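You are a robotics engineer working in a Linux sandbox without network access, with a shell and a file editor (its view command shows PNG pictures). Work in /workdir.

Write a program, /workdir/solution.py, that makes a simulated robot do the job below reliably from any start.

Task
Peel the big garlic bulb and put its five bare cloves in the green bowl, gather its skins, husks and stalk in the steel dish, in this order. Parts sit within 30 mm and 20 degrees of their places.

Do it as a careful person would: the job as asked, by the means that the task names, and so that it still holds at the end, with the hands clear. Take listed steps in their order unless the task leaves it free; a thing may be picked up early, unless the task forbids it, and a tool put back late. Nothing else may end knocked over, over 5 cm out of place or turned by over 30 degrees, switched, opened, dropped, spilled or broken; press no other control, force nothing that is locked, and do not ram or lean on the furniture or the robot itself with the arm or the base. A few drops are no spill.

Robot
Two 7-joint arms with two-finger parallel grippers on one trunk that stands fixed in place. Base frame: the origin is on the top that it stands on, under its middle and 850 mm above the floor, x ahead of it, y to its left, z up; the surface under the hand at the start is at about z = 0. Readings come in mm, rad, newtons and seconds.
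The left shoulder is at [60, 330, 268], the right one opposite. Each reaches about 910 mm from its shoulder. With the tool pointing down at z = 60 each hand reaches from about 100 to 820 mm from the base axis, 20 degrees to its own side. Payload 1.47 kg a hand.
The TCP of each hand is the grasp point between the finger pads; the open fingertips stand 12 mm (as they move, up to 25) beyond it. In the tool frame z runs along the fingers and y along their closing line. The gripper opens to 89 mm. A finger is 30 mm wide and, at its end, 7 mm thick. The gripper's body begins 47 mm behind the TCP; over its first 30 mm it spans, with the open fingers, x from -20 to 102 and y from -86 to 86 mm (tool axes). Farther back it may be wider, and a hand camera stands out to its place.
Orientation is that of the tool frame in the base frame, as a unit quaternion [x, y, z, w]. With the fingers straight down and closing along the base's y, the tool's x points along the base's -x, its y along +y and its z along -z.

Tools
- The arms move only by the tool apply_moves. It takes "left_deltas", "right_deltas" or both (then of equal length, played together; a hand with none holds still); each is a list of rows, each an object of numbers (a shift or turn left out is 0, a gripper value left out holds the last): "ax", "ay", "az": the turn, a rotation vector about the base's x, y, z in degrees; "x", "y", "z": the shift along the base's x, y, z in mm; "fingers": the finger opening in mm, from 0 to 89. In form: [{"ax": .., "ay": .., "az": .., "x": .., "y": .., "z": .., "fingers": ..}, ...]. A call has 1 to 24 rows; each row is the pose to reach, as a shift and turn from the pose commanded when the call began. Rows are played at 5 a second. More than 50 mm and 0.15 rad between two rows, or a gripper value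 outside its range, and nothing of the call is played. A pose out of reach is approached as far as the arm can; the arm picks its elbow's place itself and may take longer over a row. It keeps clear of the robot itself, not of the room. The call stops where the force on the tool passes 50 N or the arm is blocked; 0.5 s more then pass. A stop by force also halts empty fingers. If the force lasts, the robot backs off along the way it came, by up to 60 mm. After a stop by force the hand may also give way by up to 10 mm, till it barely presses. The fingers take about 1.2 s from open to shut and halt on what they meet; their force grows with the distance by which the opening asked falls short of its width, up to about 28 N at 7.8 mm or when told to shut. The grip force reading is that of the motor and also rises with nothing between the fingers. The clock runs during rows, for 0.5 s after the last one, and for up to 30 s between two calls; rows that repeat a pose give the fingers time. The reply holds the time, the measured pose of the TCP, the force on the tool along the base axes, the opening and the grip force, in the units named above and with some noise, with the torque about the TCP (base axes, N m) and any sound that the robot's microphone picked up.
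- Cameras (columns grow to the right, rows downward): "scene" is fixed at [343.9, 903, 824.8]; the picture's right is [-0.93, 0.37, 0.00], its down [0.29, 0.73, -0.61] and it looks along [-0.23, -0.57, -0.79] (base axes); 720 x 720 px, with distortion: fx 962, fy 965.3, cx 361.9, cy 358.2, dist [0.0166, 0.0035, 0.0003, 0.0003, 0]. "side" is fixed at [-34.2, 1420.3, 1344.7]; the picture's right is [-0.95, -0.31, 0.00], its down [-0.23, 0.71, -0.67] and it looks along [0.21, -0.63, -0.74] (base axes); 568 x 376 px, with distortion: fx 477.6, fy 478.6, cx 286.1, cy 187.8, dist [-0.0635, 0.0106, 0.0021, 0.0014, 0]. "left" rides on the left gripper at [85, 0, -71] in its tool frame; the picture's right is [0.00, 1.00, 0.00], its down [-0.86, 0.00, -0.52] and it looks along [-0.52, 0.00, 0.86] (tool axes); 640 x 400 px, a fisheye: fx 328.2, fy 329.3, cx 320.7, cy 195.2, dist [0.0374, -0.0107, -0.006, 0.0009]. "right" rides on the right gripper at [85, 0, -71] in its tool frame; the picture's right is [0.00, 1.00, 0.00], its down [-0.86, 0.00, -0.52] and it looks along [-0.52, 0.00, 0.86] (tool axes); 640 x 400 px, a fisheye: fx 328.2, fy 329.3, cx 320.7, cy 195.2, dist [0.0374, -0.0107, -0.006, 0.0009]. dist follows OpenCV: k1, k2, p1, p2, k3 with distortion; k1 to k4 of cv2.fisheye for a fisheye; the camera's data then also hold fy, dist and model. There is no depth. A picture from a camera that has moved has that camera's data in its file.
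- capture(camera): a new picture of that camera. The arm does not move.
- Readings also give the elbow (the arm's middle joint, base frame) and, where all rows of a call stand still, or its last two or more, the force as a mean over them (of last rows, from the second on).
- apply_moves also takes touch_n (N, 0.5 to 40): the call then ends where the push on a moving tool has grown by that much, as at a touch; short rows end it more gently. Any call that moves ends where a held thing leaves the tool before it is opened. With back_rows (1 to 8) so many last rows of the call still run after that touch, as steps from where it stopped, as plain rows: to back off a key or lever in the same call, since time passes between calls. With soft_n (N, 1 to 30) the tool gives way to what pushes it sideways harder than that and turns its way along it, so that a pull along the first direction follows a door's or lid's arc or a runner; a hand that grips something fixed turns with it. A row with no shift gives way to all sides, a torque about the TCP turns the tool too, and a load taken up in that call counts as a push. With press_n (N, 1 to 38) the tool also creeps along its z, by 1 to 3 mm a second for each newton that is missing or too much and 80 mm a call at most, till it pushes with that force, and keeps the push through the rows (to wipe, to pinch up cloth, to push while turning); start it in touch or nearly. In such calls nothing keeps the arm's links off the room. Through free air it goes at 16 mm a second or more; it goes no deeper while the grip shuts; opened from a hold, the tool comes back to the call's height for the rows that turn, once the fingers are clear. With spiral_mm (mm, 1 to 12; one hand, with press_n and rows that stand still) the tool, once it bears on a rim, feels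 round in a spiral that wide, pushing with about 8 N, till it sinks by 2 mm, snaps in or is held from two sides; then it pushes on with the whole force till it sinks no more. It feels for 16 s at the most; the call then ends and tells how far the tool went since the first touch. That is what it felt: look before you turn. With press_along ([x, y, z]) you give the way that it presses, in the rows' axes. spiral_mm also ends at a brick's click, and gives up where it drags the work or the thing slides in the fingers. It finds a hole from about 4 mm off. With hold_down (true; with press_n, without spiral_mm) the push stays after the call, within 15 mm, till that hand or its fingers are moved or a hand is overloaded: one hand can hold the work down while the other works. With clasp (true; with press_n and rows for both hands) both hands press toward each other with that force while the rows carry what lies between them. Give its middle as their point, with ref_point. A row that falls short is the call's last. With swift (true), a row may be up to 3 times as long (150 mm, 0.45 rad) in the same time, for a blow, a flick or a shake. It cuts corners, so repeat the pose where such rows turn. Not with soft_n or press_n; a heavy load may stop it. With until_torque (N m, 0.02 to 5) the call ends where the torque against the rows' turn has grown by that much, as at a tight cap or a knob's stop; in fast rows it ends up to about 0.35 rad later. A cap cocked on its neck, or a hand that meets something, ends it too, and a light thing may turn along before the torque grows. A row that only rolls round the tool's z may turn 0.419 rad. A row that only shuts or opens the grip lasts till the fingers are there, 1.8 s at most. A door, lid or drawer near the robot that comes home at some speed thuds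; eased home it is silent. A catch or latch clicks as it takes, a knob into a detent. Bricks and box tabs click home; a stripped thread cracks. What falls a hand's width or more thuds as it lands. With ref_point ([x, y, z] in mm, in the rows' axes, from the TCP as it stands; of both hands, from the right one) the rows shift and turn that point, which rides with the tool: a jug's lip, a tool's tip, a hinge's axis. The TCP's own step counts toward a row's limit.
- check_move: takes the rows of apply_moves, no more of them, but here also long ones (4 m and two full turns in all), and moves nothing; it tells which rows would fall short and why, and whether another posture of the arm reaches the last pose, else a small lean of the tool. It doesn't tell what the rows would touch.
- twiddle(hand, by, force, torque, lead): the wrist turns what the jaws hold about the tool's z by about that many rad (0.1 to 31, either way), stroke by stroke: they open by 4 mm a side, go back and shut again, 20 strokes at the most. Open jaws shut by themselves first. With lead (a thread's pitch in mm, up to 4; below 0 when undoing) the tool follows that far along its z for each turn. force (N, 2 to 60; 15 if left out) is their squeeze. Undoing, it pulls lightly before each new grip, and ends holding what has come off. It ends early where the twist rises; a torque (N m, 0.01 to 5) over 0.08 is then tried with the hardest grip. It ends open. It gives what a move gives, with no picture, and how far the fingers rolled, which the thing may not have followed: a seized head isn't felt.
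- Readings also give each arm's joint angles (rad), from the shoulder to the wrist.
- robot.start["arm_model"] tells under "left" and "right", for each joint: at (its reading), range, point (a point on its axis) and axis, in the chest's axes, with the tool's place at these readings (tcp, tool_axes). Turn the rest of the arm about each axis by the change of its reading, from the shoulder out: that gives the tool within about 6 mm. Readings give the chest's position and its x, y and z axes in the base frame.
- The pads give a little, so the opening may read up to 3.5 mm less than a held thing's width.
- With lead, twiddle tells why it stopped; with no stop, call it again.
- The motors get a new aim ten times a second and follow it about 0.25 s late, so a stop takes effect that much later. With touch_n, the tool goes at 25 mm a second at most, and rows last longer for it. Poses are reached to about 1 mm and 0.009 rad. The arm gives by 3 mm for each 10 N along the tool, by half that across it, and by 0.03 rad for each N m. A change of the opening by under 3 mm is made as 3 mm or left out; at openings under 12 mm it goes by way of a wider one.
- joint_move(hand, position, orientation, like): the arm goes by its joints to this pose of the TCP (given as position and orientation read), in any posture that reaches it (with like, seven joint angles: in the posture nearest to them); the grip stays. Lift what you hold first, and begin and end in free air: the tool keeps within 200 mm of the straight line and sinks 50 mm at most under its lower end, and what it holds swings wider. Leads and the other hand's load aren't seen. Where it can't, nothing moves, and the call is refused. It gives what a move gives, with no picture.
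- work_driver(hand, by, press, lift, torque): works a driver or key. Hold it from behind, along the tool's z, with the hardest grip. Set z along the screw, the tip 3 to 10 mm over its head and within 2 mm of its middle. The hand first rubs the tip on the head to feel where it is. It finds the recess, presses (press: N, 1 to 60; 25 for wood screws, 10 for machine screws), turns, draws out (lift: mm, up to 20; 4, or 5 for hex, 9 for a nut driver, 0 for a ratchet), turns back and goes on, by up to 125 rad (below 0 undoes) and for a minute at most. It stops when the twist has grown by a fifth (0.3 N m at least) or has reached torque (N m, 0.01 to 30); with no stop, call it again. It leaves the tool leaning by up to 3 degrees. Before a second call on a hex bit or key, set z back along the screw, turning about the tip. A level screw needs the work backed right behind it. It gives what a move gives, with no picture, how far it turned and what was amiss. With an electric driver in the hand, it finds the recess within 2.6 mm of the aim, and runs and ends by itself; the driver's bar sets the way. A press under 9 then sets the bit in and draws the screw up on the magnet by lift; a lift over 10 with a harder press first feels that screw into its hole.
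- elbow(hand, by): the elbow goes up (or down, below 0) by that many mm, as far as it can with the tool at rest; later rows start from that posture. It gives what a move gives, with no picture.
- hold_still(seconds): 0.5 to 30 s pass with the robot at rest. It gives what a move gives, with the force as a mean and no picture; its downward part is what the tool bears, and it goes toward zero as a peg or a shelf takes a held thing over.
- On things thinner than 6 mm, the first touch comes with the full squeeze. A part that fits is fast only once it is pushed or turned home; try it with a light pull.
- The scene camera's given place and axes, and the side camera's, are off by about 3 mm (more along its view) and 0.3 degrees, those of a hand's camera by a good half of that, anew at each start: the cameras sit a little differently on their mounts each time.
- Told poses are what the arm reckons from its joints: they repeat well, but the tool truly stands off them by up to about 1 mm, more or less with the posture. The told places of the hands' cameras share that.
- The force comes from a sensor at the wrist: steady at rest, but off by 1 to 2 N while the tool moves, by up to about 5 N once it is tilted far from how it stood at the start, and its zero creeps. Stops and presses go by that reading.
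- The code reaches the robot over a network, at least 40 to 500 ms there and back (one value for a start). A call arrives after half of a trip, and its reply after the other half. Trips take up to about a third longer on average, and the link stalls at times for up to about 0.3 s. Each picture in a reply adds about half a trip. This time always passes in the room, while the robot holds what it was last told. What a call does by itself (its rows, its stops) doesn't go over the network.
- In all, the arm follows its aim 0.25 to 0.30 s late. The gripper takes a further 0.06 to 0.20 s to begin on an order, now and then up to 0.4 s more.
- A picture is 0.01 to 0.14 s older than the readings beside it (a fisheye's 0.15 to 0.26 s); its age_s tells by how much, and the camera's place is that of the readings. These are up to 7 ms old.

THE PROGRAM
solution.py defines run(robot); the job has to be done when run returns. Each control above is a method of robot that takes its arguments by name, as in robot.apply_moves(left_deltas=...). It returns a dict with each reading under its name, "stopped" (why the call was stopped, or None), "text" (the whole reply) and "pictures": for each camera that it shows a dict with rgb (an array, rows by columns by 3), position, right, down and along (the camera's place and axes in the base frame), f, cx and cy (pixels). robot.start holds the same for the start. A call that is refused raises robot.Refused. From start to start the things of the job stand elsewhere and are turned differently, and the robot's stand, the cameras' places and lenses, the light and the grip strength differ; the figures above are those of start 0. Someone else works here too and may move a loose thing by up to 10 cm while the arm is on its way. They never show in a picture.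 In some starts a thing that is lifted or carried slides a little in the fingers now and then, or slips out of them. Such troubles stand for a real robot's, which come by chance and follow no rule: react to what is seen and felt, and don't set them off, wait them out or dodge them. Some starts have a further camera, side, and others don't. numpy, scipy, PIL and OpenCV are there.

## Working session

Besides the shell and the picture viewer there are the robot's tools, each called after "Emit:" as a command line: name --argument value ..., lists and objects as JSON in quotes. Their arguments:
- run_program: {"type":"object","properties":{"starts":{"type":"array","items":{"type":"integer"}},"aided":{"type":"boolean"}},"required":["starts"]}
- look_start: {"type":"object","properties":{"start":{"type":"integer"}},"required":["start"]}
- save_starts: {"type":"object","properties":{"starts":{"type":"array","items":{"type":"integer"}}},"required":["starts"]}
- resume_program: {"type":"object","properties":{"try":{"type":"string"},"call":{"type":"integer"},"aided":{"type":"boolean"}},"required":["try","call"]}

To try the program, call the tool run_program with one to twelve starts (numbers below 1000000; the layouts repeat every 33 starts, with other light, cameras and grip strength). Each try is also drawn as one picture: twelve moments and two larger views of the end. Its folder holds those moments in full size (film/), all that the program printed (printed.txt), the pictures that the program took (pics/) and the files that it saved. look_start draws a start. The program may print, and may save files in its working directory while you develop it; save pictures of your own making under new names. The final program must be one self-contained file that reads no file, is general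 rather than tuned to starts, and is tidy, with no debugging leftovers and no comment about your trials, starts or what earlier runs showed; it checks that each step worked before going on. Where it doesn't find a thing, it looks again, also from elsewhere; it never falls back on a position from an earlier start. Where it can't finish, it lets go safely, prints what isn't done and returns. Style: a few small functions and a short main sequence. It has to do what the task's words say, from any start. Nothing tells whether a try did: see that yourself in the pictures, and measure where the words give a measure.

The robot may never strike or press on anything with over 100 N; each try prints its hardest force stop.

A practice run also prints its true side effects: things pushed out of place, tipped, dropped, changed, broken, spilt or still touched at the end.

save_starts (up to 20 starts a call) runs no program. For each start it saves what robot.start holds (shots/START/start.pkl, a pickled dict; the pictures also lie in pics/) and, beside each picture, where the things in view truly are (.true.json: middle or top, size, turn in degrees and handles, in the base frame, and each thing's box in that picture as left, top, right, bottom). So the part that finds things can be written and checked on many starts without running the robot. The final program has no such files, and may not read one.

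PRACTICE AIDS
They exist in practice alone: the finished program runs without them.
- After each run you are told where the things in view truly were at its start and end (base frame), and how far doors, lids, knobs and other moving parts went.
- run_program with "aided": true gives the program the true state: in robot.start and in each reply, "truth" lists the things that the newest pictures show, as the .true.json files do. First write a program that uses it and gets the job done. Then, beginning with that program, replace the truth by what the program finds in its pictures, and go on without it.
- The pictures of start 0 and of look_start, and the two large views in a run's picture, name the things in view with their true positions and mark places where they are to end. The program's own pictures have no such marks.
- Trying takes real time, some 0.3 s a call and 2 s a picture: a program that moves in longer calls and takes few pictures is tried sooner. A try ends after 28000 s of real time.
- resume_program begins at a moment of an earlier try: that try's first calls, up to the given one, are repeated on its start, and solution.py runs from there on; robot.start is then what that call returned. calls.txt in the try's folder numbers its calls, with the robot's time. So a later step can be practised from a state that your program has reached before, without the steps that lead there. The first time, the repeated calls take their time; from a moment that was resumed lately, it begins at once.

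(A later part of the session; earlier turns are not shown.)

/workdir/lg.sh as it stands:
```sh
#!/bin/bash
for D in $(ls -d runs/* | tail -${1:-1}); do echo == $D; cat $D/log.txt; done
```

```bash
cd /workdir; ./lg.sh 4 | cut -c1-330
```

```text
== runs/074_start1
joint_move refused left [202.0, -166.0, 175.0] [-0.0, -0.0, -1.0] [370.0, 270.0, 330.0] it found no way there; nothing moved
holder left -80
refit [0.4, 1.3, 0.2] [0.4, 0.3, 0.3]
s0 | g18.9 [0.0 -0.1 -0.0] O [0.0 -0.2 -0.0]<pop> O [0.1 -0.1 -0.1]  s:180,H h:157,22,227,310,92 c:226,311,89
    laid [400.0, -240.0, 0.0] z 47.8  [([402.0, -238.0, 15.0], 90)]
s180 | g18.9 [-0.1 0.1 -0.1]<pop> O [-0.1 0.0 -0.0] O [-0.7 0.2 0.8]  s:H h:154,21,228,310,90 c:228,309,88
    laid [400.0, -170.0, 0.0] z 47.6  [([403.0, -168.0, 15.0], 90)]
h162 | g8.7 [0.0 0.4 0.1]<pop> O [0.0 0.1 0.1] O [-0.2 0.1 -0.1]  s: h:228,24,309,90,H c:155,229,310,88
    laid [400.0, -30.0, 0.0] z 29.8  [([399.0, -31.0, 11.0], 85)]
h90 | g8.7 [0.2 -0.1 -0.0]<pop> O [0.1 -0.1 0.0] O [0.2 -0.1 0.1]  s: h:22,228,310,H c:157,22,230,310,89
    laid [400.0, 40.0, 0.0] z 29.7  [([399.0, 40.0, 10.0], 85)]
h18 | g8.7 [-0.1 0.6 0.2] O [-1.5 0.6 0.4] B o | g8.7 [0.1 0.1 -0.1]<pop> O [0.1 0.1 -0.1] O [0.1 0.0 -0.2]  s: h:226,310,H c:153,225,23,309,91
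    laid [400.0, 110.0, 0.0] z 29.1  [([398.0, 109.0, 11.0], 85)]
h306 | g8.7 [-0.2 0.2 0.0] O [-2.4 0.2 1.1] B o | g8.7 [0.1 0.0 0.0]<pop> O [0.1 0.0 0.1] O [0.1 -0.0 -0.1]  s: h:228,H c:154,226,23,309,89
joint_move refused right [386.7, 160.0, 130.0] [0.0, 0.0, -1.0] [358.3, -140.4, 186.7] it found no way there; nothing moved
    laid [400.0, 180.0, 0.0] z 29.8  [([399.0, 180.0, 13.0], 85)]
h234 | g8.7 [-0.1 0.3 -0.0] O [-1.2 0.5 -0.4] B<pop> D [0.3 -0.1 3.3] D [-0.1 -0.1 6.0] D [-1.1 -0.4 8.4] D [-2.4 -0.3 10.2]<snap> b o | g8.7 [-0.1 0.0 -0.0]<pop> O [-0.1 0.1 -0.1] O [0.0 0.1 -0.0]  s: h:H c:152,229,23,312,86
joint_move refused right [387.9, 229.3, 130.0] [0.0, 0.0, -1.0] [358.4, -131.9, 181.8] it found no way there; nothing moved
    laid [400.0, 250.0, 0.0] z 30.4  [([401.0, 249.0, 13.0], 85)]
touch 0.2
refit [0.6, 0.0, -0.4] [0.4, 0.2, 0.3]
  STOP right 479.7 stopped in row 3 (right hand): the held thing left the tool; the commanded pose is now the
clove18 g19.5[0.5 0.  0.7] -3.5 -6.1 -8.2 -2.9<pop> g0.0 c:156,225,23,308,94 g 0.0 [-0.0, -0.6, 0.0, 3.1, 0.0, 0.7, -0.0]
clove90 g20.4[-0.3 -0.2  0.4] -2.8 -5.9 -8.5 -0.1<pop> g20.4 c:157,20,228,307,H g 20.4 [-0.0, -0.6, 0.0, 3.1, 0.0, 0.7, -0.0]
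  STOP right 540.2 stopped in row 3 (right hand): the held thing left the tool; the commanded pose is now the
clove162 g20.1[ 0.6 -0.4  0.8] -2.7 -5.7 -8.3 -2.6<pop> g0.0 c:17,234,314 g 0.0 [-0.1, -0.6, 0.0, 3.1, 0.0, 0.7, -0.0]
  STOP right 569.2 stopped in row 4 (right hand): the held thing left the tool; the commanded pose is now the
clove234 g19.5[ 0.  -0.   0.5] -2.8 -6.2 -8.2 -4.2<pop> g0.0<thud> c:21,316 g 0.0 [-0.1, -0.6, 0.0, 3.1, 0.0, 0.7, -0.0]
clove306 g26.7[-0.4  0.2 -1.8] -4.7 -7.5 -10.6 -12.8 -15.8 -17.1 -19.2 g0.0<pop, thud> c: g 0.0 [-0.1, -0.6, 0.0, 3.1, 0.0, 0.7, -0.0]
end 628.6
== runs/074_start14
holder left 0
refit [0.1, -0.0, 0.1] [0.5, 0.5, 0.3]
s0 | g18.8 [-0.1 -0.1 -0.1]<pop> O [-1.0 -0.4 0.7]<pop> B D [-0.9 -1.0 3.0]<snap, snap> b o | g18.4 [0.3 -0.5 -0.0]<pop> O [0.0 0.0 -0.1] O [-0.1 -0.0 -0.2]  s:181,H h:157,23,230,308,92 c:230,308,91
    laid [400.0, -310.0, 0.0] z 48.2  [([405.0, -310.0, 15.0], 90)]
s180 | g18.4 [0.0 -0.5 0.1] O [-1.6 -0.2 0.3] B o | g18.4 [0.1 -0.5 0.2]<pop> O [-0.0 0.0 0.1] O [-0.0 -0.0 0.0]  s:H h:157,229,23,312,88 c:229,312,89
    laid [400.0, -240.0, 0.0] z 48.7  [([404.0, -240.0, 15.0], 90)]
h162 | g8.8 [-0.2 0.1 0.5] O [-2.2 0.2 1.1] B o | g8.8 [-0.0 0.0 -0.1]<pop> O [-1.0 -0.2 1.3] B D [-0.2 -0.0 4.7] D [-1.4 -0.5 7.2] D [-1.5 -0.6 9.7] D [-1.9 -0.6 10.6]<snap> b o | g8.8 [0.2 0.2 0.1]<pop> O [0.0 -0.1 -0.1] O [-0.0 -0.2 0.0]  s: h:236,24,317,85,H c:150,238,320,80
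    laid [400.0, -170.0, 0.0] z 31.9  [([400.0, -172.0, 11.0], 85)]
h90 | g8.8 [0.0 -0.0 -0.0]<pop> O [0.0 0.1 -0.1] O [-0.2 -0.1 -0.0]  s: h:239,25,319,H c:153,23,243,322,79
    laid [400.0, -100.0, 0.0] z 30.4  [([400.0, -103.0, 10.0], 85)]
h18 | g8.8 [0.0 -0.1 0.2] O [-2.1 0.2 1.2] B o | g8.8 [-0.0 -0.0 -0.0]<pop> O [0.0 0.0 0.0] O [0.0 -0.0 0.0]  s: h:238,320,H c:154,24,241,320,82
    laid [400.0, 110.0, 0.0] z 27.7  [([398.0, 109.0, 11.0], 85)]
h306 | g8.8 [0.2 0.1 -0.1]<pop> O [0.1 -0.0 -0.2] O [-0.0 -0.2 -0.0]  s: h:237,H c:155,241,26,320,86
    laid [400.0, 180.0, 0.0] z 30.2  [([397.0, 181.0, 13.0], 85)]
h234 | g8.8 [-0.0 0.1 -0.0]<pop> O [0.1 -0.1 0.1] O [-0.0 -0.0 0.0]  s: h:H c:154,239,28,323,86
    laid [400.0, 250.0, 0.0] z 33.9  [([383.0, 260.0, 3.0], 103)]
touch 0.76
refit [3.0, 0.9, -0.5] [0.1, 0.2, 0.4]
  STOP right 414.4 stopped in row 1 (right hand): the held thing left the tool; the commanded pose is now the
clove18 g18.4[2.9 0.8 1.1] -1.7 -3.8 -6.2 -8.7 -0.2<pop> g0.0<thud> c:147,272,H,H g 0.0 [1.2, -0.0, 0.0, 2.6, 0.0, 0.5, 0.0]
clove90 g0.0[ 0.  0. -0.] -0.2 -0.4 -0.3 -0.5 -0.1 0.0 -0.1 g0.0 c:146,275,H,H g 0.0 [1.2, -0.0, 0.1, 2.6, 0.0, 0.5, -0.0]
clove162 g28.1<pop><snap>[-2.2 -1.6 -0.9] -4.1 -7.4 -10.0 -11.9 -14.0 -16.7 -19.3 g0.0<pop, pop, thud> c:276,H,H g 0.0 [1.2, -0.0, 0.1, 2.6, 0.0, 0.5, -0.0]
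  STOP right 503.0 stopped in row 5 (right hand): the held thing left the tool; the commanded pose is now the
clove234 g21.2<pop, thud>[-0.5  2.3  1.7] -1.2 -4.2 -6.6 -9.3 -10.9 -13.5 -15.2 g0.0 c:H,H g 0.0 [1.2, -0.0, 0.1, 2.6, 0.0, 0.5, -0.0]
clove306 g0.0[ 0.  -0.1 -0. ] 0.0 -0.1 -0.0 -0.1 -0.1 -0.1 0.0 g0.0 c:H,H g 0.0 [1.3, -0.0, 0.0, 2.6, 0.0, 0.5, 0.0]
end 549.1
== runs/074_start24
holder right 0
refit [-0.0, -0.0, -0.5] [0.8, 0.4, 0.2]
s0 | g18.7 [0.2 -0.8 -0.0] O [-0.0 0.1 0.1]<pop> O [-0.0 0.1 0.8]  s:178,H h:154,20,227,310,87 c:229,23,86
    laid [400.0, 170.0, 0.0] z 48.6  [([402.0, 169.0, 15.0], 90)]
s180 | g18.7 [-0.0 -0.3 0.0] O [-0.1 -0.2 -0.2]<pop> O [-0.1 -0.2 -0.1]  s:H h:155,22,224,306,92 c:21,227,90
    laid [400.0, 100.0, 0.0] z 47.1  [([402.0, 99.0, 15.0], 90)]
h162 | g8.9 [-0.1 0.1 0.1] O [-2.3 -0.7 0.4] B o | g8.9 [0.2 0.0 0.1]<pop> O [0.2 0.1 0.1] O [0.2 0.1 -0.1]  s: h:22,224,305,89,H c:156,22,225,92
    laid [400.0, -110.0, 0.0] z 29.5  [([397.0, -110.0, 11.0], 85)]
h90 | g8.9 [-0.1 -0.2 0.1] O [-2.3 -0.8 0.5] B o | g8.9 [0.0 -0.1 -0.0]<pop> O [-0.0 -0.1 -0.0] O [0.1 -0.1 -0.1]  s: h:22,223,307,H c:152,22,222,88
    laid [400.0, -180.0, 0.0] z 29.1  [([398.0, -179.0, 10.0], 85)]
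h18 | g8.9 [-0.0 -0.1 -0.0]<pop> O [-0.0 -0.1 -0.0] O [-0.2 0.0 -0.1]  s: h:225,307,H c:151,18,224,307,84
    laid [400.0, -250.0, 0.0] z 30.1  [([400.0, -248.0, 11.0], 85)]
h306 | g8.9 [-0.1 0.1 -0.0]<pop> O [0.1 -0.1 -0.2] O [0.0 -0.2 -0.2]  s: h:227,H c:13,154,228,305,81
    laid [400.0, 170.0, 0.0] z 50.6  [([406.0, 167.0, 32.0], 68)]
h234 | g8.9 [-0.0 0.0 0.0]<pop> O [-0.0 -0.1 -0.2] O [-0.0 -0.2 -0.0]  s: h:H c:153,16,226,301,84
    laid [400.0, 100.0, 0.0] z 50.9  [([403.0, 96.0, 32.0], 68)]
touch -0.38
refit [-0.0, -0.3, -0.1] [0.7, 0.6, 0.3]
  STOP left 378.4 stopped in row 4 (left hand): the held thing left the tool; the commanded pose is now the 
clove18 g19.2[ 1.3 -0.2  2.1] -0.6 -3.6 -6.0 -8.5 -2.7<pop> g0.0 c:144,18,217,302,82 g 0.0 [0.2, -0.5, 0.0, 3.0, 0.0, 0.6, -0.0]
clove90 g26.4[-1.  -0.8 -2.6] -5.3 -8.1 -9.9 -12.0 -13.6 -16.6 -19.2 g0.0<pop> c:140,195,288,31,91 g 0.0 [0.2, -0.5, 0.0, 3.0, 0.0, 0.6, -0.0]
clove162 g28.1[1.1 0.6 0.8] -2.5 -4.8 -7.6 -8.6 -11.7 -14.0 -16.2 g0.0<pop> c:137,188,276,42,94 g 0.0 [0.2, -0.5, 0.0, 3.0, 0.0, 0.6, -0.0]
  STOP left 463.6 stopped in row 1 (left hand): the held thing left the tool; the commanded pose is now the 
clove234 g0.0<pop>[ 0.2  0.1 -0.4] -0.4<snap> g0.0 c:136,189,279,44,94 g 0.0 [0.2, -0.5, 0.0, 3.0, 0.0, 0.6, -0.0]
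clove306 g0.0<pop>[ 1.6  0.3 -0.5] -1.9 -0.3<pop> g0.0 c:276,49,95 g 0.0 [0.2, -0.5, 0.0, 3.0, 0.0, 0.6, -0.0]
end 508.4
== runs/074_start9
holder left 0
refit [0.0, 0.2, -0.0] [0.2, 0.3, 0.4]
s0 | g18.9 [0.0 0.3 -0.0]<pop> O [-0.0 0.1 0.1] O [0.0 0.0 0.0]  s:176,H h:156,228,23,310,90 c:228,89
    laid [400.0, -310.0, 0.0] z 47.4  [([402.0, -309.0, 15.0], 90)]
s180 | g18.9 [0.3 0.4 0.3]<pop> O [-2.0 0.7 1.3]<snap> B o | g18.9 [0.1 -0.1 0.0] o | g18.9 [-0.0 0.6 0.2]<pop> O [-1.6 1.1 0.5]<snap> B o | g18.9 [0.2 -0.7 0.2]<pop> O [0.1 -0.3 0.3] O [0.0 -0.2 -0.0]  s:H h:156,22,229,308,87 c:229,87
    laid [400.0, -240.0, 0.0] z 48.0  [([401.0, -238.0, 15.0], 90)]
h162 | g8.8 [0.0 0.3 -0.1]<pop> O [0.2 0.6 -0.2] O [0.2 -0.1 -0.1]  s: h:20,227,308,88,H c:154,228,86
    laid [400.0, -170.0, 0.0] z 30.4  [([397.0, -172.0, 11.0], 85)]
h90 | g8.8 [0.0 0.1 0.1]<pop> O [-0.2 0.4 -0.0] O [-0.3 0.4 -0.0]  s: h:22,228,309,H c:154,19,227,87
    laid [400.0, -100.0, 0.0] z 30.7  [([397.0, -101.0, 10.0], 85)]
h18 | g8.8 [-0.0 -0.2 -0.2]<pop> O [-0.7 0.5 0.9] O [-0.1 -0.0 0.1]<pop>  s: h:225,308,H c:154,227,306,85,H
    laid [400.0, 110.0, 0.0] z 33.6  [([394.0, 107.0, 13.0], 91)]
h306 | g8.8 [0.4 0.6 0.3]<pop> O [0.1 0.1 0.3] O [-0.1 0.1 0.2]  s: h:226,H c:152,228,307,83
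    laid [330.0, -310.0, 0.0] z 30.0  [([326.0, -309.0, 13.0], 85)]
h234 | g8.8 [0.2 0.1 0.4]<pop> O [0.1 0.1 0.2] O [0.1 -0.0 0.1]  s: h:H c:151,226,305,84
    laid [330.0, -100.0, 0.0] z 31.4  [([329.0, -103.0, 13.0], 85)]
touch 0.36
refit [0.4, 0.1, -0.2] [0.5, 0.6, 0.4]
clove18 g0.0[-0.1 -0.1  0.2] 0.0 0.2 0.1 0.1 0.0 0.1 0.1 g0.0 c:153,222,304,88 g 0.0 [1.0, -0.8, -0.5, 3.2, -0.6, 0.8, 0.3]
clove90 g19.9[-0.2 -0.1 -0.1] -3.5 -6.3 -8.7 -0.2<pop> g19.5 c:151,224,304,H g 19.5 [1.0, -0.8, -0.5, 3.2, -0.5, 0.8, 0.3]
clove162 g19.1[ 0.8 -0.2  3.2] 1.0 -3.7 -6.5 -8.2 0.1<pop> g18.5 c:221,301,H g 18.5 [1.0, -0.8, -0.5, 3.2, -0.5, 0.8, 0.3]
clove234 g19.5[ 0.5 -0.1  3.2] 0.8 -3.9 -7.0 -8.6 0.1<pop> g18.5 c:300,H g 18.5 [1.0, -0.8, -0.5, 3.2, -0.6, 0.8, 0.3]
clove306 g19.1[ 1.  -0.4  2.9] 1.1 -3.8 -6.0 -8.7 -2.1<pop> g18.9 c:H g 18.5 [1.0, -0.8, -0.5, 3.2, -0.6, 0.8, 0.3]
end 525.7
```

```bash
cd /workdir; ls; ls src dev; wc -l src/*; cat mk.sh lg.sh
```

```text
dev
lg.sh
mk.sh
out
pics
runs
shots
solution.py
src
start0
dev:
cfg.py
e1.py
e10.py
e11.py
e12.py
e13.py
e14.py
e15.py
e16.py
e17.py
e18.py
e19.py
e2.py
e20.py
e21.py
e22.py
e23.py
e24.py
e25.py
e26.py
e27.py
e28.py
e29.py
e3.py
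e4.py
e5.py
e6.py
e7.py
e8.py
e9.py
kin.py
lib.py
ls_starts.py
mont.py
p1.py
t1.py
t2.py
t3.py
t4.py
t5.py
tab.py
vw.py
xl.py
xx.py

src:
a_base.py
dev.py
j1.py
j2.py
poses.py
x1.py
x2.py
x3.py
x4.py
x5.py
xs.py
  182 src/a_base.py
   24 src/dev.py
  103 src/j1.py
   65 src/j2.py
   13 src/poses.py
   16 src/x1.py
   19 src/x2.py
   11 src/x3.py
   29 src/x4.py
   20 src/x5.py
   78 src/xs.py
  560 total
#!/bin/bash
cat src/a_base.py src/dev.py "$@" > solution.py
#!/bin/bash
for D in $(ls -d runs/* | tail -${1:-1}); do echo == $D; cat $D/log.txt; done
```

```bash
cd /workdir; cat src/a_base.py src/dev.py src/poses.py
```

```text
"""Peel a garlic bulb: bare cloves into the green bowl, then skins, husks and stalk into the steel dish.

One hand holds the bulb by its stalk and turns it, the other pulls the pieces off.
Lengths are in mm, angles in degrees, and a pose is a 4 x 4 matrix.
"""
import cv2
import numpy as np
from scipy import ndimage, optimize
from scipy.spatial.transform import Rotation

X, Y, Z = np.eye(3)


class GiveUp(Exception):
    """The job cannot go on."""


# ---------------------------------------------------------------- geometry

def unit(v):
    return np.asarray(v, float) / np.linalg.norm(v)


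def heading(angle):
    return np.array([np.cos(np.radians(angle)), np.sin(np.radians(angle)), 0.0])


def azimuth(v):
    return np.degrees(np.arctan2(v[1], v[0]))


def wrap(angle, period=360):
    return (angle + period / 2) % period - period / 2


def pose(position=(0, 0, 0), rotation=np.eye(3)):
    out = np.eye(4)
    out[:3, :3], out[:3, 3] = rotation, position
    return out


def turn(vector, about=(0, 0, 0)):
    """The turn by a rotation vector about a point."""
    rotation = Rotation.from_rotvec(vector, degrees=True).as_matrix()
    return pose(about - rotation @ about, rotation)


def turn_vector(rotation):
    return Rotation.from_matrix(rotation[:3, :3]).as_rotvec(degrees=True)


def carry(frame, points):
    return np.asarray(points, float) @ frame[:3, :3].T + frame[:3, 3]


def downward(position, camera_side):
    """The tool pointing down, with its camera toward that azimuth."""
    x = heading(camera_side)
    return pose(position, np.column_stack([x, np.cross(x, Z), -Z]))


def tip_reach(opening):
    """How far the fingertips stand beyond the TCP."""
    return np.sqrt(55 ** 2 - (opening / 2 - 9) ** 2) - 30


# ---------------------------------------------------------------- robot

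class View:
    """A picture with its camera."""

    def __init__(self, picture, offset=(0, 0, 0)):
        self.rgb = np.asarray(picture["rgb"])
        self.axes = np.array([picture["right"], picture["down"], picture["along"]], float)
        self.origin = np.asarray(picture["position"], float) + np.asarray(offset) @ self.axes
        self.focal = np.array([picture["f"], picture.get("fy", picture["f"])])
        self.centre = np.array([picture["cx"], picture["cy"]])
        self.dist = np.asarray(picture.get("dist", np.zeros(5)), float)
        self.fisheye = picture.get("model") == "fisheye"

    def project(self, points):
        local = (points - self.origin) @ self.axes.T
        flat, depth = local[..., :2], local[..., 2:]
        radius = np.linalg.norm(flat, axis=-1, keepdims=True) + 1e-9
        angle = np.minimum(np.arctan2(radius, depth), 1.3)
        if self.fisheye:
            reach = angle * np.polyval(np.r_[self.dist[::-1], 1], angle ** 2)
        else:
            reach = np.tan(angle) * np.polyval(np.r_[self.dist[1::-1], 1], np.minimum(np.tan(angle) ** 2, 1))
        return flat / radius * reach * self.focal + self.centre

    def sample(self, image, points):
        """The image's values where the points show, NaN outside it."""
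        pixels = self.project(points).astype(np.float32)
        return cv2.remap(image, pixels, None, cv2.INTER_LINEAR, borderValue=(np.nan,) * 4)


class Arm:
    """One arm with its gripper and hand camera."""

    def __init__(self, robot, name, readings):
        self.robot, self.name, self.readings = robot, name, readings
        model = readings["arm_model"][name]
        self.base = np.add(model["point"][0], readings["chest position"]) * (1, 1, 0)
        self.sense = np.sign(model["axis"][0][2])
        self.side = np.sign(self.base[1])
        self.aim = self.measured()
        self.camera_offset = np.zeros(3)

    def read(self, key):
        return np.asarray(self.readings[f"{self.name}_{key}"], float)

    def measured(self):
        return pose(self.read("position"), Rotation.from_quat(self.read("orientation")).as_matrix())

    def gap(self):
        return float(self.read("finger_gap"))

    def distance(self, point):
        return np.linalg.norm((point - self.base)[:2])

    def bearing(self, point):
        return azimuth(point - self.base)

    def _done(self, reply, goal):
        self.readings.update(reply)
        self.aim = self.measured() if reply["stopped"] else goal
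        dev_reply(self, reply)  #DEV
        return not reply["stopped"]

    def _play(self, shift, vector, count, rest, fingers=None, **options):
        rows = [dict(zip(("x", "y", "z", "ax", "ay", "az"), map(float, np.r_[shift, vector] * min(k / count, 1))))
                for k in range(1, count + rest + 1)]
        if fingers is not None:
            rows = [dict(row, fingers=float(fingers)) for row in rows]
        goal = pose(shift) @ turn(vector, self.aim[:3, 3]) @ self.aim
        return self._done(self.robot.apply_moves(**{f"{self.name}_deltas": rows}, **options), goal)

    def line(self, goal, step=35, rest=0, **options):
        """Go straight to a pose, so many mm a row. False if the move was stopped."""
        while True:
            shift, vector = goal[:3, 3] - self.aim[:3, 3], turn_vector(goal @ np.linalg.inv(self.aim))
            needed = int(max(np.linalg.norm(shift) / step, np.linalg.norm(vector) / 8)) + 1
            count = min(needed, 24 - rest)
            if not self._play(shift * count / needed, vector * count / needed, count, rest, **options):
                return False
            if count == needed:
                return True

    def shift(self, vector, **options):
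        return self.line(pose(vector) @ self.aim, **options)

    def grip(self, opening):
        self._play(np.zeros(3), np.zeros(3), 1, 0, fingers=opening)
        return self.gap()

    def roll(self, angle):
        """Turn about the tool's z, the way round that the last joint allows, stopping short of its limit."""
        now = -self.sense * np.degrees(self.read("joint angles")[6])
        angle = now - np.clip(wrap(now - angle), -168, 168)
        self._play(np.zeros(3), self.aim[:3, 2] * angle, int(abs(angle) / 18) + 1, 1)

    def travel(self, goal):
        """Go by the joints, through free air, into a plain elbow-up posture."""
        bearing = self.bearing(goal[:3, 3] - 150 * goal[:3, 2])
        lean = np.cross(-Z, goal[:3, 2])
        upright = turn(-np.degrees(np.arcsin(np.linalg.norm(lean))) * unit(lean + 1e-9)) @ goal
        twist = np.radians(wrap(azimuth(upright[:3, 0]) - bearing))
        like = [self.sense * np.radians(bearing), -0.1, 0, 2.2, 0, 1.1, -self.sense * np.clip(twist, -3, 3)]
        try:
            reply = self.robot.joint_move(hand=self.name, position=goal[:3, 3].tolist(), like=np.array(like).tolist(),
                                          orientation=Rotation.from_matrix(goal[:3, :3]).as_quat().tolist())
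        except self.robot.Refused as error:  #DEV
            log("joint_move refused", self.name, goal[:3, 3], goal[:3, 2], self.aim[:3, 3], error)  #DEV
        #FINAL except self.robot.Refused:
            return self.line(goal)
        return self._done(reply, goal)

    def look(self):
        reply = self.robot.capture(camera=self.name)
        dev_look(self, reply)  #DEV
        return View(reply["pictures"][self.name], self.camera_offset)


# dev helpers
import os, pickle
DEV = dict(n=0, truth=[], f=None, snd='', tag='')
def log(*a):
    if DEV['f'] is None: DEV['f'] = open('log.txt', 'w')
    print(*[np.round(x, 1).tolist() if isinstance(x, np.ndarray) else round(float(x), 2) if isinstance(x, (float, np.floating)) else x for x in a], file=DEV['f'], flush=True)
def dev_reply(arm, r):
    z = [(k, v) for k, v in r.items() if ('sound' in k or 'heard' in k) and v]
    if z: DEV['snd'] += '<%s>' % z[0][1]; DEV['key'] = z[0][0]
    if r['stopped'] and 'changed by as much' not in r['stopped']: log('  STOP', arm.name, r['clock'], r['stopped'][:90])
    e = np.linalg.norm(arm.measured()[:3, 3] - arm.aim[:3, 3])
    if e > 12: log('  SHORT', arm.name, r['clock'], e, arm.aim[:3, 3], arm.read('joint angles'))
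def heard():
    s, DEV['snd'] = DEV['snd'], ''
    return s
def dev_look(arm, r):
    DEV['n'] += 1; DEV['truth'] = r.get('truth', [])
    os.makedirs('v', exist_ok=True)
    pickle.dump(dict(pic=r['pictures'][arm.name], truth=DEV['truth'], arm=arm.name, tag=DEV['tag'], extra=DEV.get('extra'), off=arm.camera_offset.copy(),
                     read={k: v for k, v in arm.readings.items() if k.startswith(('left_', 'right_', 'clock'))}), open('v/%03d.pkl' % DEV['n'], 'wb'))
def truth(name, T=None):
    return [t for t in (DEV['truth'] if T is None else T) if t['name'].endswith(name)]


def tab_pose(angle, radius, height, slope, opening):
    """Fingertips at that point of the bulb, pointing inward and down by slope, camera below."""
    z = -(np.cos(np.radians(slope)) * X + np.sin(np.radians(slope)) * Z)
    return turn(angle * Z) @ pose([radius, 0, height] - z * tip_reach(opening), np.column_stack([np.cross(z, Y), -Y, z]))

def clove_pose(angle):
    closing = np.array([np.sin(np.radians(10)), 0, np.cos(np.radians(10))])
    inward = np.cross(closing, Y)
    z, side = unit(inward - Y), unit(-inward - Y)
    return turn(angle * Z) @ pose([10.7, 0, 23.5] + 15 * side - z * tip_reach(19), np.column_stack([np.cross(closing, z), closing, z]))
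```

```bash
cd /workdir; cat src/xs.py src/j2.py; cat dev/vw.py
```

```text
class S:
    """aided set-up: bulb picked and at the work pose"""
    def __init__(S_, robot, depth=103):
        c = S_; c.robot = robot; readings = c.readings = dict(robot.start); L, R = Arm(robot, 'left', readings), Arm(robot, 'right', readings)
        T = {t['name']: t for t in robot.start['truth']}
        for a in sorted((L, R), key=lambda a: a.side * a.aim[1, 3]):
            a.travel(downward([370, 270 * a.side, 330], 0) @ turn(12 * Y))
        if not all(k in T for k in ('big garlic stalk', 'bowl', 'steel dish')):
            for a in (L, R): a.look(); T.update({t['name']: t for t in DEV['truth']})
        G = c.G = np.array(T['big garlic stalk']['centre'], float) * (1, 1, 0); B = c.B = np.array(T['bowl']['centre'], float); D = c.D = np.array(T['steel dish']['centre'], float)
        H, P = c.H, c.P = min(((L, R), (R, L)), key=lambda r: max(r[0].distance(G), r[1].distance(B) + 150)); s = c.s = H.side
        P.travel(downward([260, 510 * P.side, 300], 0))
        H.travel(downward(G + Z * 175, H.bearing(G) - 30))
        H.line(pose(G + Z * depth, H.aim[:3, :3]), step=15, rest=1, fingers=30); H.grip(0)
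        c.hold = np.linalg.inv(H.measured()) @ pose(G) @ turn(T['big garlic stalk']['yaw'] * Z)
        H.shift(Z * 90, step=20)
        y = c.y = max(range(-100, 101, 20), key=lambda y: min(np.hypot(*(B[:2] - (350, y))) - 76, np.hypot(*(D[:2] - (350, y))) - 120, 90) - 0.1 * abs(y))
        c.lean = turn(-30 * s * X); c.n = c.lean[:3, 2]; c.u = -s * c.lean[:3, 1]; c.W = np.array([350, y, 112.]); H.travel(c.work()); log('holder', H.name, y)
    def work(c): return pose(c.W + c.n * (c.hold[2, 3] - 26), (c.lean @ downward([0, 0, 0], 0))[:3, :3])
    def bulb(c): return c.H.measured() @ c.hold
    def present(c, angle):
        H = c.H; d = H.aim[:3, :3].T @ (c.bulb()[:3, :3] @ heading(angle)); H.roll(wrap(azimuth(H.aim[:3, :3].T @ c.u) - azimuth(d)))
    def force(c): return (c.P.read('contact_force') - c.H.read('contact_force')) / 2
    def rel(c, names=('skin', 'husk', 'clove')):
        out = ''
        for k in names:
            o = []
            for t in truth(k):
                d = carry(np.linalg.inv(c.bulb()), t['centre'])
                if t['centre'][2] > 70: o.append('%d' % (azimuth(d) % 360) if np.hypot(*d[:2]) < 26 and 15 < d[2] < 45 else 'H')
            out += ' %s:%s' % (k[0], ','.join(sorted(o)))
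        return out
    def save(c):
        d = dict(c.__dict__); d.pop('robot'); rb = c.H.robot; c.H.robot = c.P.robot = None
        pickle.dump({k: (dict(v.__dict__) if isinstance(v, Arm) else v) for k, v in d.items()}, open('state.pkl', 'wb')); c.H.robot = c.P.robot = rb
    @staticmethod
    def load(robot, run):
        c = S.__new__(S); c.__dict__.update(pickle.load(open('/workdir/runs/%s/state.pkl' % run, 'rb'))); c.robot = robot
        for k in 'HP':
            a = Arm.__new__(Arm); a.__dict__.update(getattr(c, k)); a.robot = robot; a.readings = c.readings; setattr(c, k, a)
        return c
    def aim(c, kind, angle, geo=None):
        c.geo, c.opening = ((25.5, 49, 25, 19), 29) if kind == 'skin' else ((11, 58, 15, 9), 15)
        if geo: c.geo = geo
        c.present(angle); c.Tb = c.bulb() @ turn(angle * Z); c.goal = c.Tb @ tab_pose(0, *c.geo); c.out, c.v = c.Tb[:3, 0], c.Tb[:3, 1]
        c.tip = carry(c.Tb, [c.geo[0] + 3, 0, c.geo[1] + 2])
        c.P.travel(c.goal @ pose(-45 * Z)); c.P.grip(c.opening); c.P.line(c.goal, step=8, rest=2); c.zero = c.force(); heard(); c.t = '%s%d' % (kind[0], angle)
    def F(c): return c.Tb[:3, :3].T @ (c.force() - c.zero)
    def f(c): return ' [%.1f %.1f %.1f]%s' % (*c.F(), heard())
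    def at(c, d=(0, 0, 0), r=(0, 0, 0)): return pose(c.Tb[:3, :3] @ d) @ turn(c.Tb[:3, :3] @ r, c.tip) @ c.goal
    def drop(c, i):
        c.P.shift(c.out * 45, step=10); c.t += heard(); c.P.look(); log(c.t, c.rel())
        c.P.travel(downward([420, c.y - c.s * (130 + 25 * i), 110], c.P.bearing(c.W))); c.P.grip(40); heard()
    def precise(c, N=6):
        """mean places of the pieces about the stalk, in the bulb's frame"""
        rng = np.random.default_rng(1); acc = {}; home = c.H.aim; back = c.P.aim; c.P.line(c.goal @ pose(-45 * Z), step=10)
        for k in range(N):
            c.H.line(pose(rng.uniform(-3, 3, 3)) @ home @ turn(Z * (-40 + 80 * k / (N - 1)))); c.P.look(); R = c.bulb()[:3, :3]
            st = np.array(truth('stalk')[0]['centre'])
            for kind in ('skin', 'husk', 'clove'):
                for t in truth(kind):
                    d = R.T @ (t['centre'] - st) + Z * 52
                    if np.hypot(*d[:2]) < 35 and 10 < d[2] < 55:
                        a = int(round((azimuth(d) - 18) / 72) % 5 * 72 + 18) if kind != 'skin' else int(round(azimuth(d) / 180) % 2 * 180)
                        acc.setdefault((kind[0], a), []).append(carry(turn(-a * Z), d))
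        c.H.line(home, rest=1); c.P.line(back, step=8, rest=2)
        log('      ', ' '.join('%s%d(%.1f %.1f %.1f)%d' % (*k, *np.mean(v, 0), len(v)) for k, v in sorted(acc.items()) if len(v) > 1), heard())
    def refit(c):
        """bulb pose from the truth, dithered by rolls"""
        pts = []
        for a in (60, 150, 240, 330):
            c.present(a); c.H.look(); pts.append(carry(np.linalg.inv(c.bulb()), truth('stalk')[0]['centre']) if truth('stalk') else [0, 0, 52])
        e = np.mean(pts, 0) - Z * 52; c.hold = c.hold @ pose(e); log('refit', e, np.std(pts, 0))
    def seat(c):
        for dn in (-3, -6, -8.5, -11):
            c.P.line(c.at((0, 0, dn)), rest=1); s = DEV['snd']; c.t += ' D' + c.f()
            if 'snap' in s and c.F()[2] > 5: break
        c.P.line(c.at((0, 0, -1.5)), rest=1); c.t += ' b' + heard()
def run(robot):
    c = S(robot); H, P, n, s, y, G, B, D = c.H, c.P, c.n, c.s, c.y, c.G, c.B, c.D
    left = {('skin', 0), ('skin', 180)} | {(k, 18 + 72 * i) for k in ('husk', 'clove') for i in range(5)}
    def both(tag, *arms):
        DEV['tag'] = tag; DEV['extra'] = dict(hold=c.hold, left=sorted(left), holder=H.name)
        for a in arms or (H, P): a.look()
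    def calibrate(goal, tag):
        for a, r in ((90, -60), (180, 60), (270, 0), (0, 0)):
            c.present(a + 20); P.line(goal @ pose(-45 * Z) @ turn(r * Z)); both(tag)
    c.refit()
    spots = [np.array([x, y_, 0.]) for x in (400, 330) for y_ in -s * np.arange(-250, 360, 70)[::-1]]
    spots = 3 * [p for p in spots if np.hypot(*(p - B)[:2]) > 140 and np.hypot(*(p - D)[:2]) > 170 and np.hypot(*(p - G)[:2]) > 110 and np.hypot(*(p - c.W)[:2]) > 70]
    for i, (kind, angle) in enumerate([('skin', 0), ('skin', 180)] + [('husk', 18 + 72 * k) for k in (2, 1, 0, 4, 3)]):
        geo, opening = ((25.5, 49, 25, 19), 29) if kind == 'skin' else ((11.3, 59, 0, 9), 15)
        c.present(angle); goal = c.bulb() @ tab_pose(angle, *geo); P.travel(goal @ pose(-45 * Z)); P.grip(opening)
        if i in (0, 2): calibrate(goal, 'cal' + kind); c.present(angle)
        both(kind); c.aim(kind, angle, geo); free = False
        for k in range(12):
            dv = (0, 1.2, -1.2, 1.8, -1.8)[k % 5]; here = c.at((0, dv, 0))
            if k: P.line(here, rest=1)
            c.zero = c.force(); g = P.grip(0); z = DEV['snd']; c.t += ' | g%.1f' % g + c.f()
            if g < 3: break
            if k % 4 == 0 or 'pop' in z:
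                P.shift(c.out * 1.7, rest=2); z += DEV['snd']; c.t += ' O' + c.f()
                if c.F()[0] > -0.8:
                    P.shift(c.out * 2, rest=2); z += DEV['snd']; c.t += ' O' + c.f()
                    if c.F()[0] > -0.8: free = True; break
                P.line(here); z += DEV['snd']; c.t += ' B' + heard()
                if z.count('pop') > z.count('snap') or k % 8 == 4:
                    for dn in (-2.5, -4.5) if kind == 'skin' else (-3, -6, -8.5, -11):
                        P.line(c.at((0, 0, dn)), rest=1); z = DEV['snd']; c.t += ' D' + c.f()
                        if 'snap' in z and (kind == 'skin' or c.F()[2] > 5): break
                    P.line(c.at((0, 0, -1.5)), rest=1); c.t += ' b' + heard()
            P.grip(c.opening); c.t += ' o' + heard()
        if not free: log(c.t, 'FAILED'); return
        left.discard((kind, angle)); P.shift(c.out * 45, step=15); c.t += heard(); both('after'); log(c.t, c.rel())
        spot = spots.pop(0); held = np.linalg.inv(c.goal) @ c.Tb
        away = s * (spot[1] - y) > -260; keep = H.aim
        if away: H.travel(pose([-50, 420 * s - y, 110]) @ H.aim)
        lay = downward(spot, P.bearing(spot)) @ turn(geo[2] * Y)
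        lay = pose(spot - carry(lay @ held, [0, 0, 35]) * (1, 1, 0)) @ lay
        P.travel(pose(Z * 130) @ lay); P.line(pose(Z * 62) @ lay); P.line(pose(Z * 26) @ lay, step=4, touch_n=1.5); z = P.aim[2, 3]
        P.grip(opening + 8); P.shift(Z * 110); both('laid', P)
        log('    laid', spot, 'z', z, heard(), [(t['centre'], t['tilt']) for t in truth(kind) if np.linalg.norm(t['centre'] - spot) < 50])
        if away: P.travel(downward([340, -s * 220, 200], 0)); H.travel(keep)
    P.travel(downward([260, 510 * P.side, 300], 0)); c.present(0)
    up = pose(c.W * (1, 1, 0) - 8 * Z) @ turn(wrap(H.bearing(c.W) - azimuth(np.linalg.inv(c.hold)[:3, 0])) * Z) @ np.linalg.inv(c.hold)
    H.travel(pose(Z * 80) @ up); H.line(pose(Z * 6) @ up); H.line(pose(-Z * 5) @ up, step=2, touch_n=2); log('touch', H.measured()[2, 3] - up[2, 3])
    Tb = c.bulb(); H.grip(17); H.line(pose(-Z * 21) @ up, step=8, rest=1); H.grip(0); c.hold = np.linalg.inv(H.measured()) @ Tb; c.hold[1, 3] = 0
    H.shift(Z * 110, step=20); H.travel(c.work()); c.refit(); c.save()
    for i, angle in enumerate([18 + 72 * k for k in range(5)]):
        c.present(angle + 45); Tb = c.bulb() @ turn(angle * Z); goal = Tb @ clove_pose(0); out = Tb[:3, 0]
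        if goal[0, 0] < 0: goal = goal @ turn(180 * Z)
        P.travel(goal @ pose(-45 * Z)); P.grip(30); both('clove')
        t = 'clove%d' % angle; P.line(goal, step=8, rest=2); zero = c.force(); t += ' g%.1f%s%s' % (P.grip(0), heard(), np.round(Tb[:3, :3].T @ (c.force() - zero), 1))
        for k in range(7):
            P.shift(out * 0.3 + n * 2.5); F = c.force() - zero; z = heard(); t += ' %.1f%s' % (F @ n, z)
            if z: break
        left.discard(('clove', angle)); P.shift(out * 40 + n * 2, step=10); t += ' g%.1f%s' % (P.gap(), heard()); both('after'); t += c.rel(('clove',))
        P.shift(Z * 30)
        P.travel(downward(B * (1, 1, 0) + Z * 190, P.bearing(B))); both('bowl', P); B = np.array(truth('bowl')[0]['centre'], float)
        P.line(downward(B * (1, 1, 0) + Z * 62, P.bearing(B)), step=25); log(t, 'g', P.gap(), P.read('joint angles')); P.grip(32); P.shift(Z * 130)
    both('end', P); H.travel(pose([-50, 420 * s - y, 110]) @ H.aim)
    for y_ in (-200, 0, 200): P.travel(downward([380, y_ - 60 * s, 200], 0) @ turn(12 * Y)); both('end', P)
    log('end', c.readings['clock'])
import sys,pickle,glob,numpy as np,cv2
exec(open('/workdir/src/a_base.py').read())
def loadv(f):
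    d=pickle.load(open(f,'rb')); d['view']=View(d['pic']); r=d['read']
    for h in('left','right'): d[h]=pose(r[h+'_position'],Rotation.from_quat(r[h+'_orientation']).as_matrix())
    return d
def zoom(v,p,half=40,px=400):
    z=unit(p-v.origin); x=unit(np.cross(v.axes[1],z)); y=np.cross(z,x); g=np.linspace(-half,half,px)
    P=p+g[None,:,None]*x+g[:,None,None]*y
    return cv2.remap(v.rgb,v.project(P).astype(np.float32),None,cv2.INTER_CUBIC)
def sheet(ims,cols,name='out/m.png'):
    ims=list(ims)
    while len(ims)%cols: ims.append(np.zeros_like(ims[0]))
    cv2.imwrite('/workdir/'+name,np.vstack([np.hstack(ims[i:i+cols]) for i in range(0,len(ims),cols)])[...,::-1])
```

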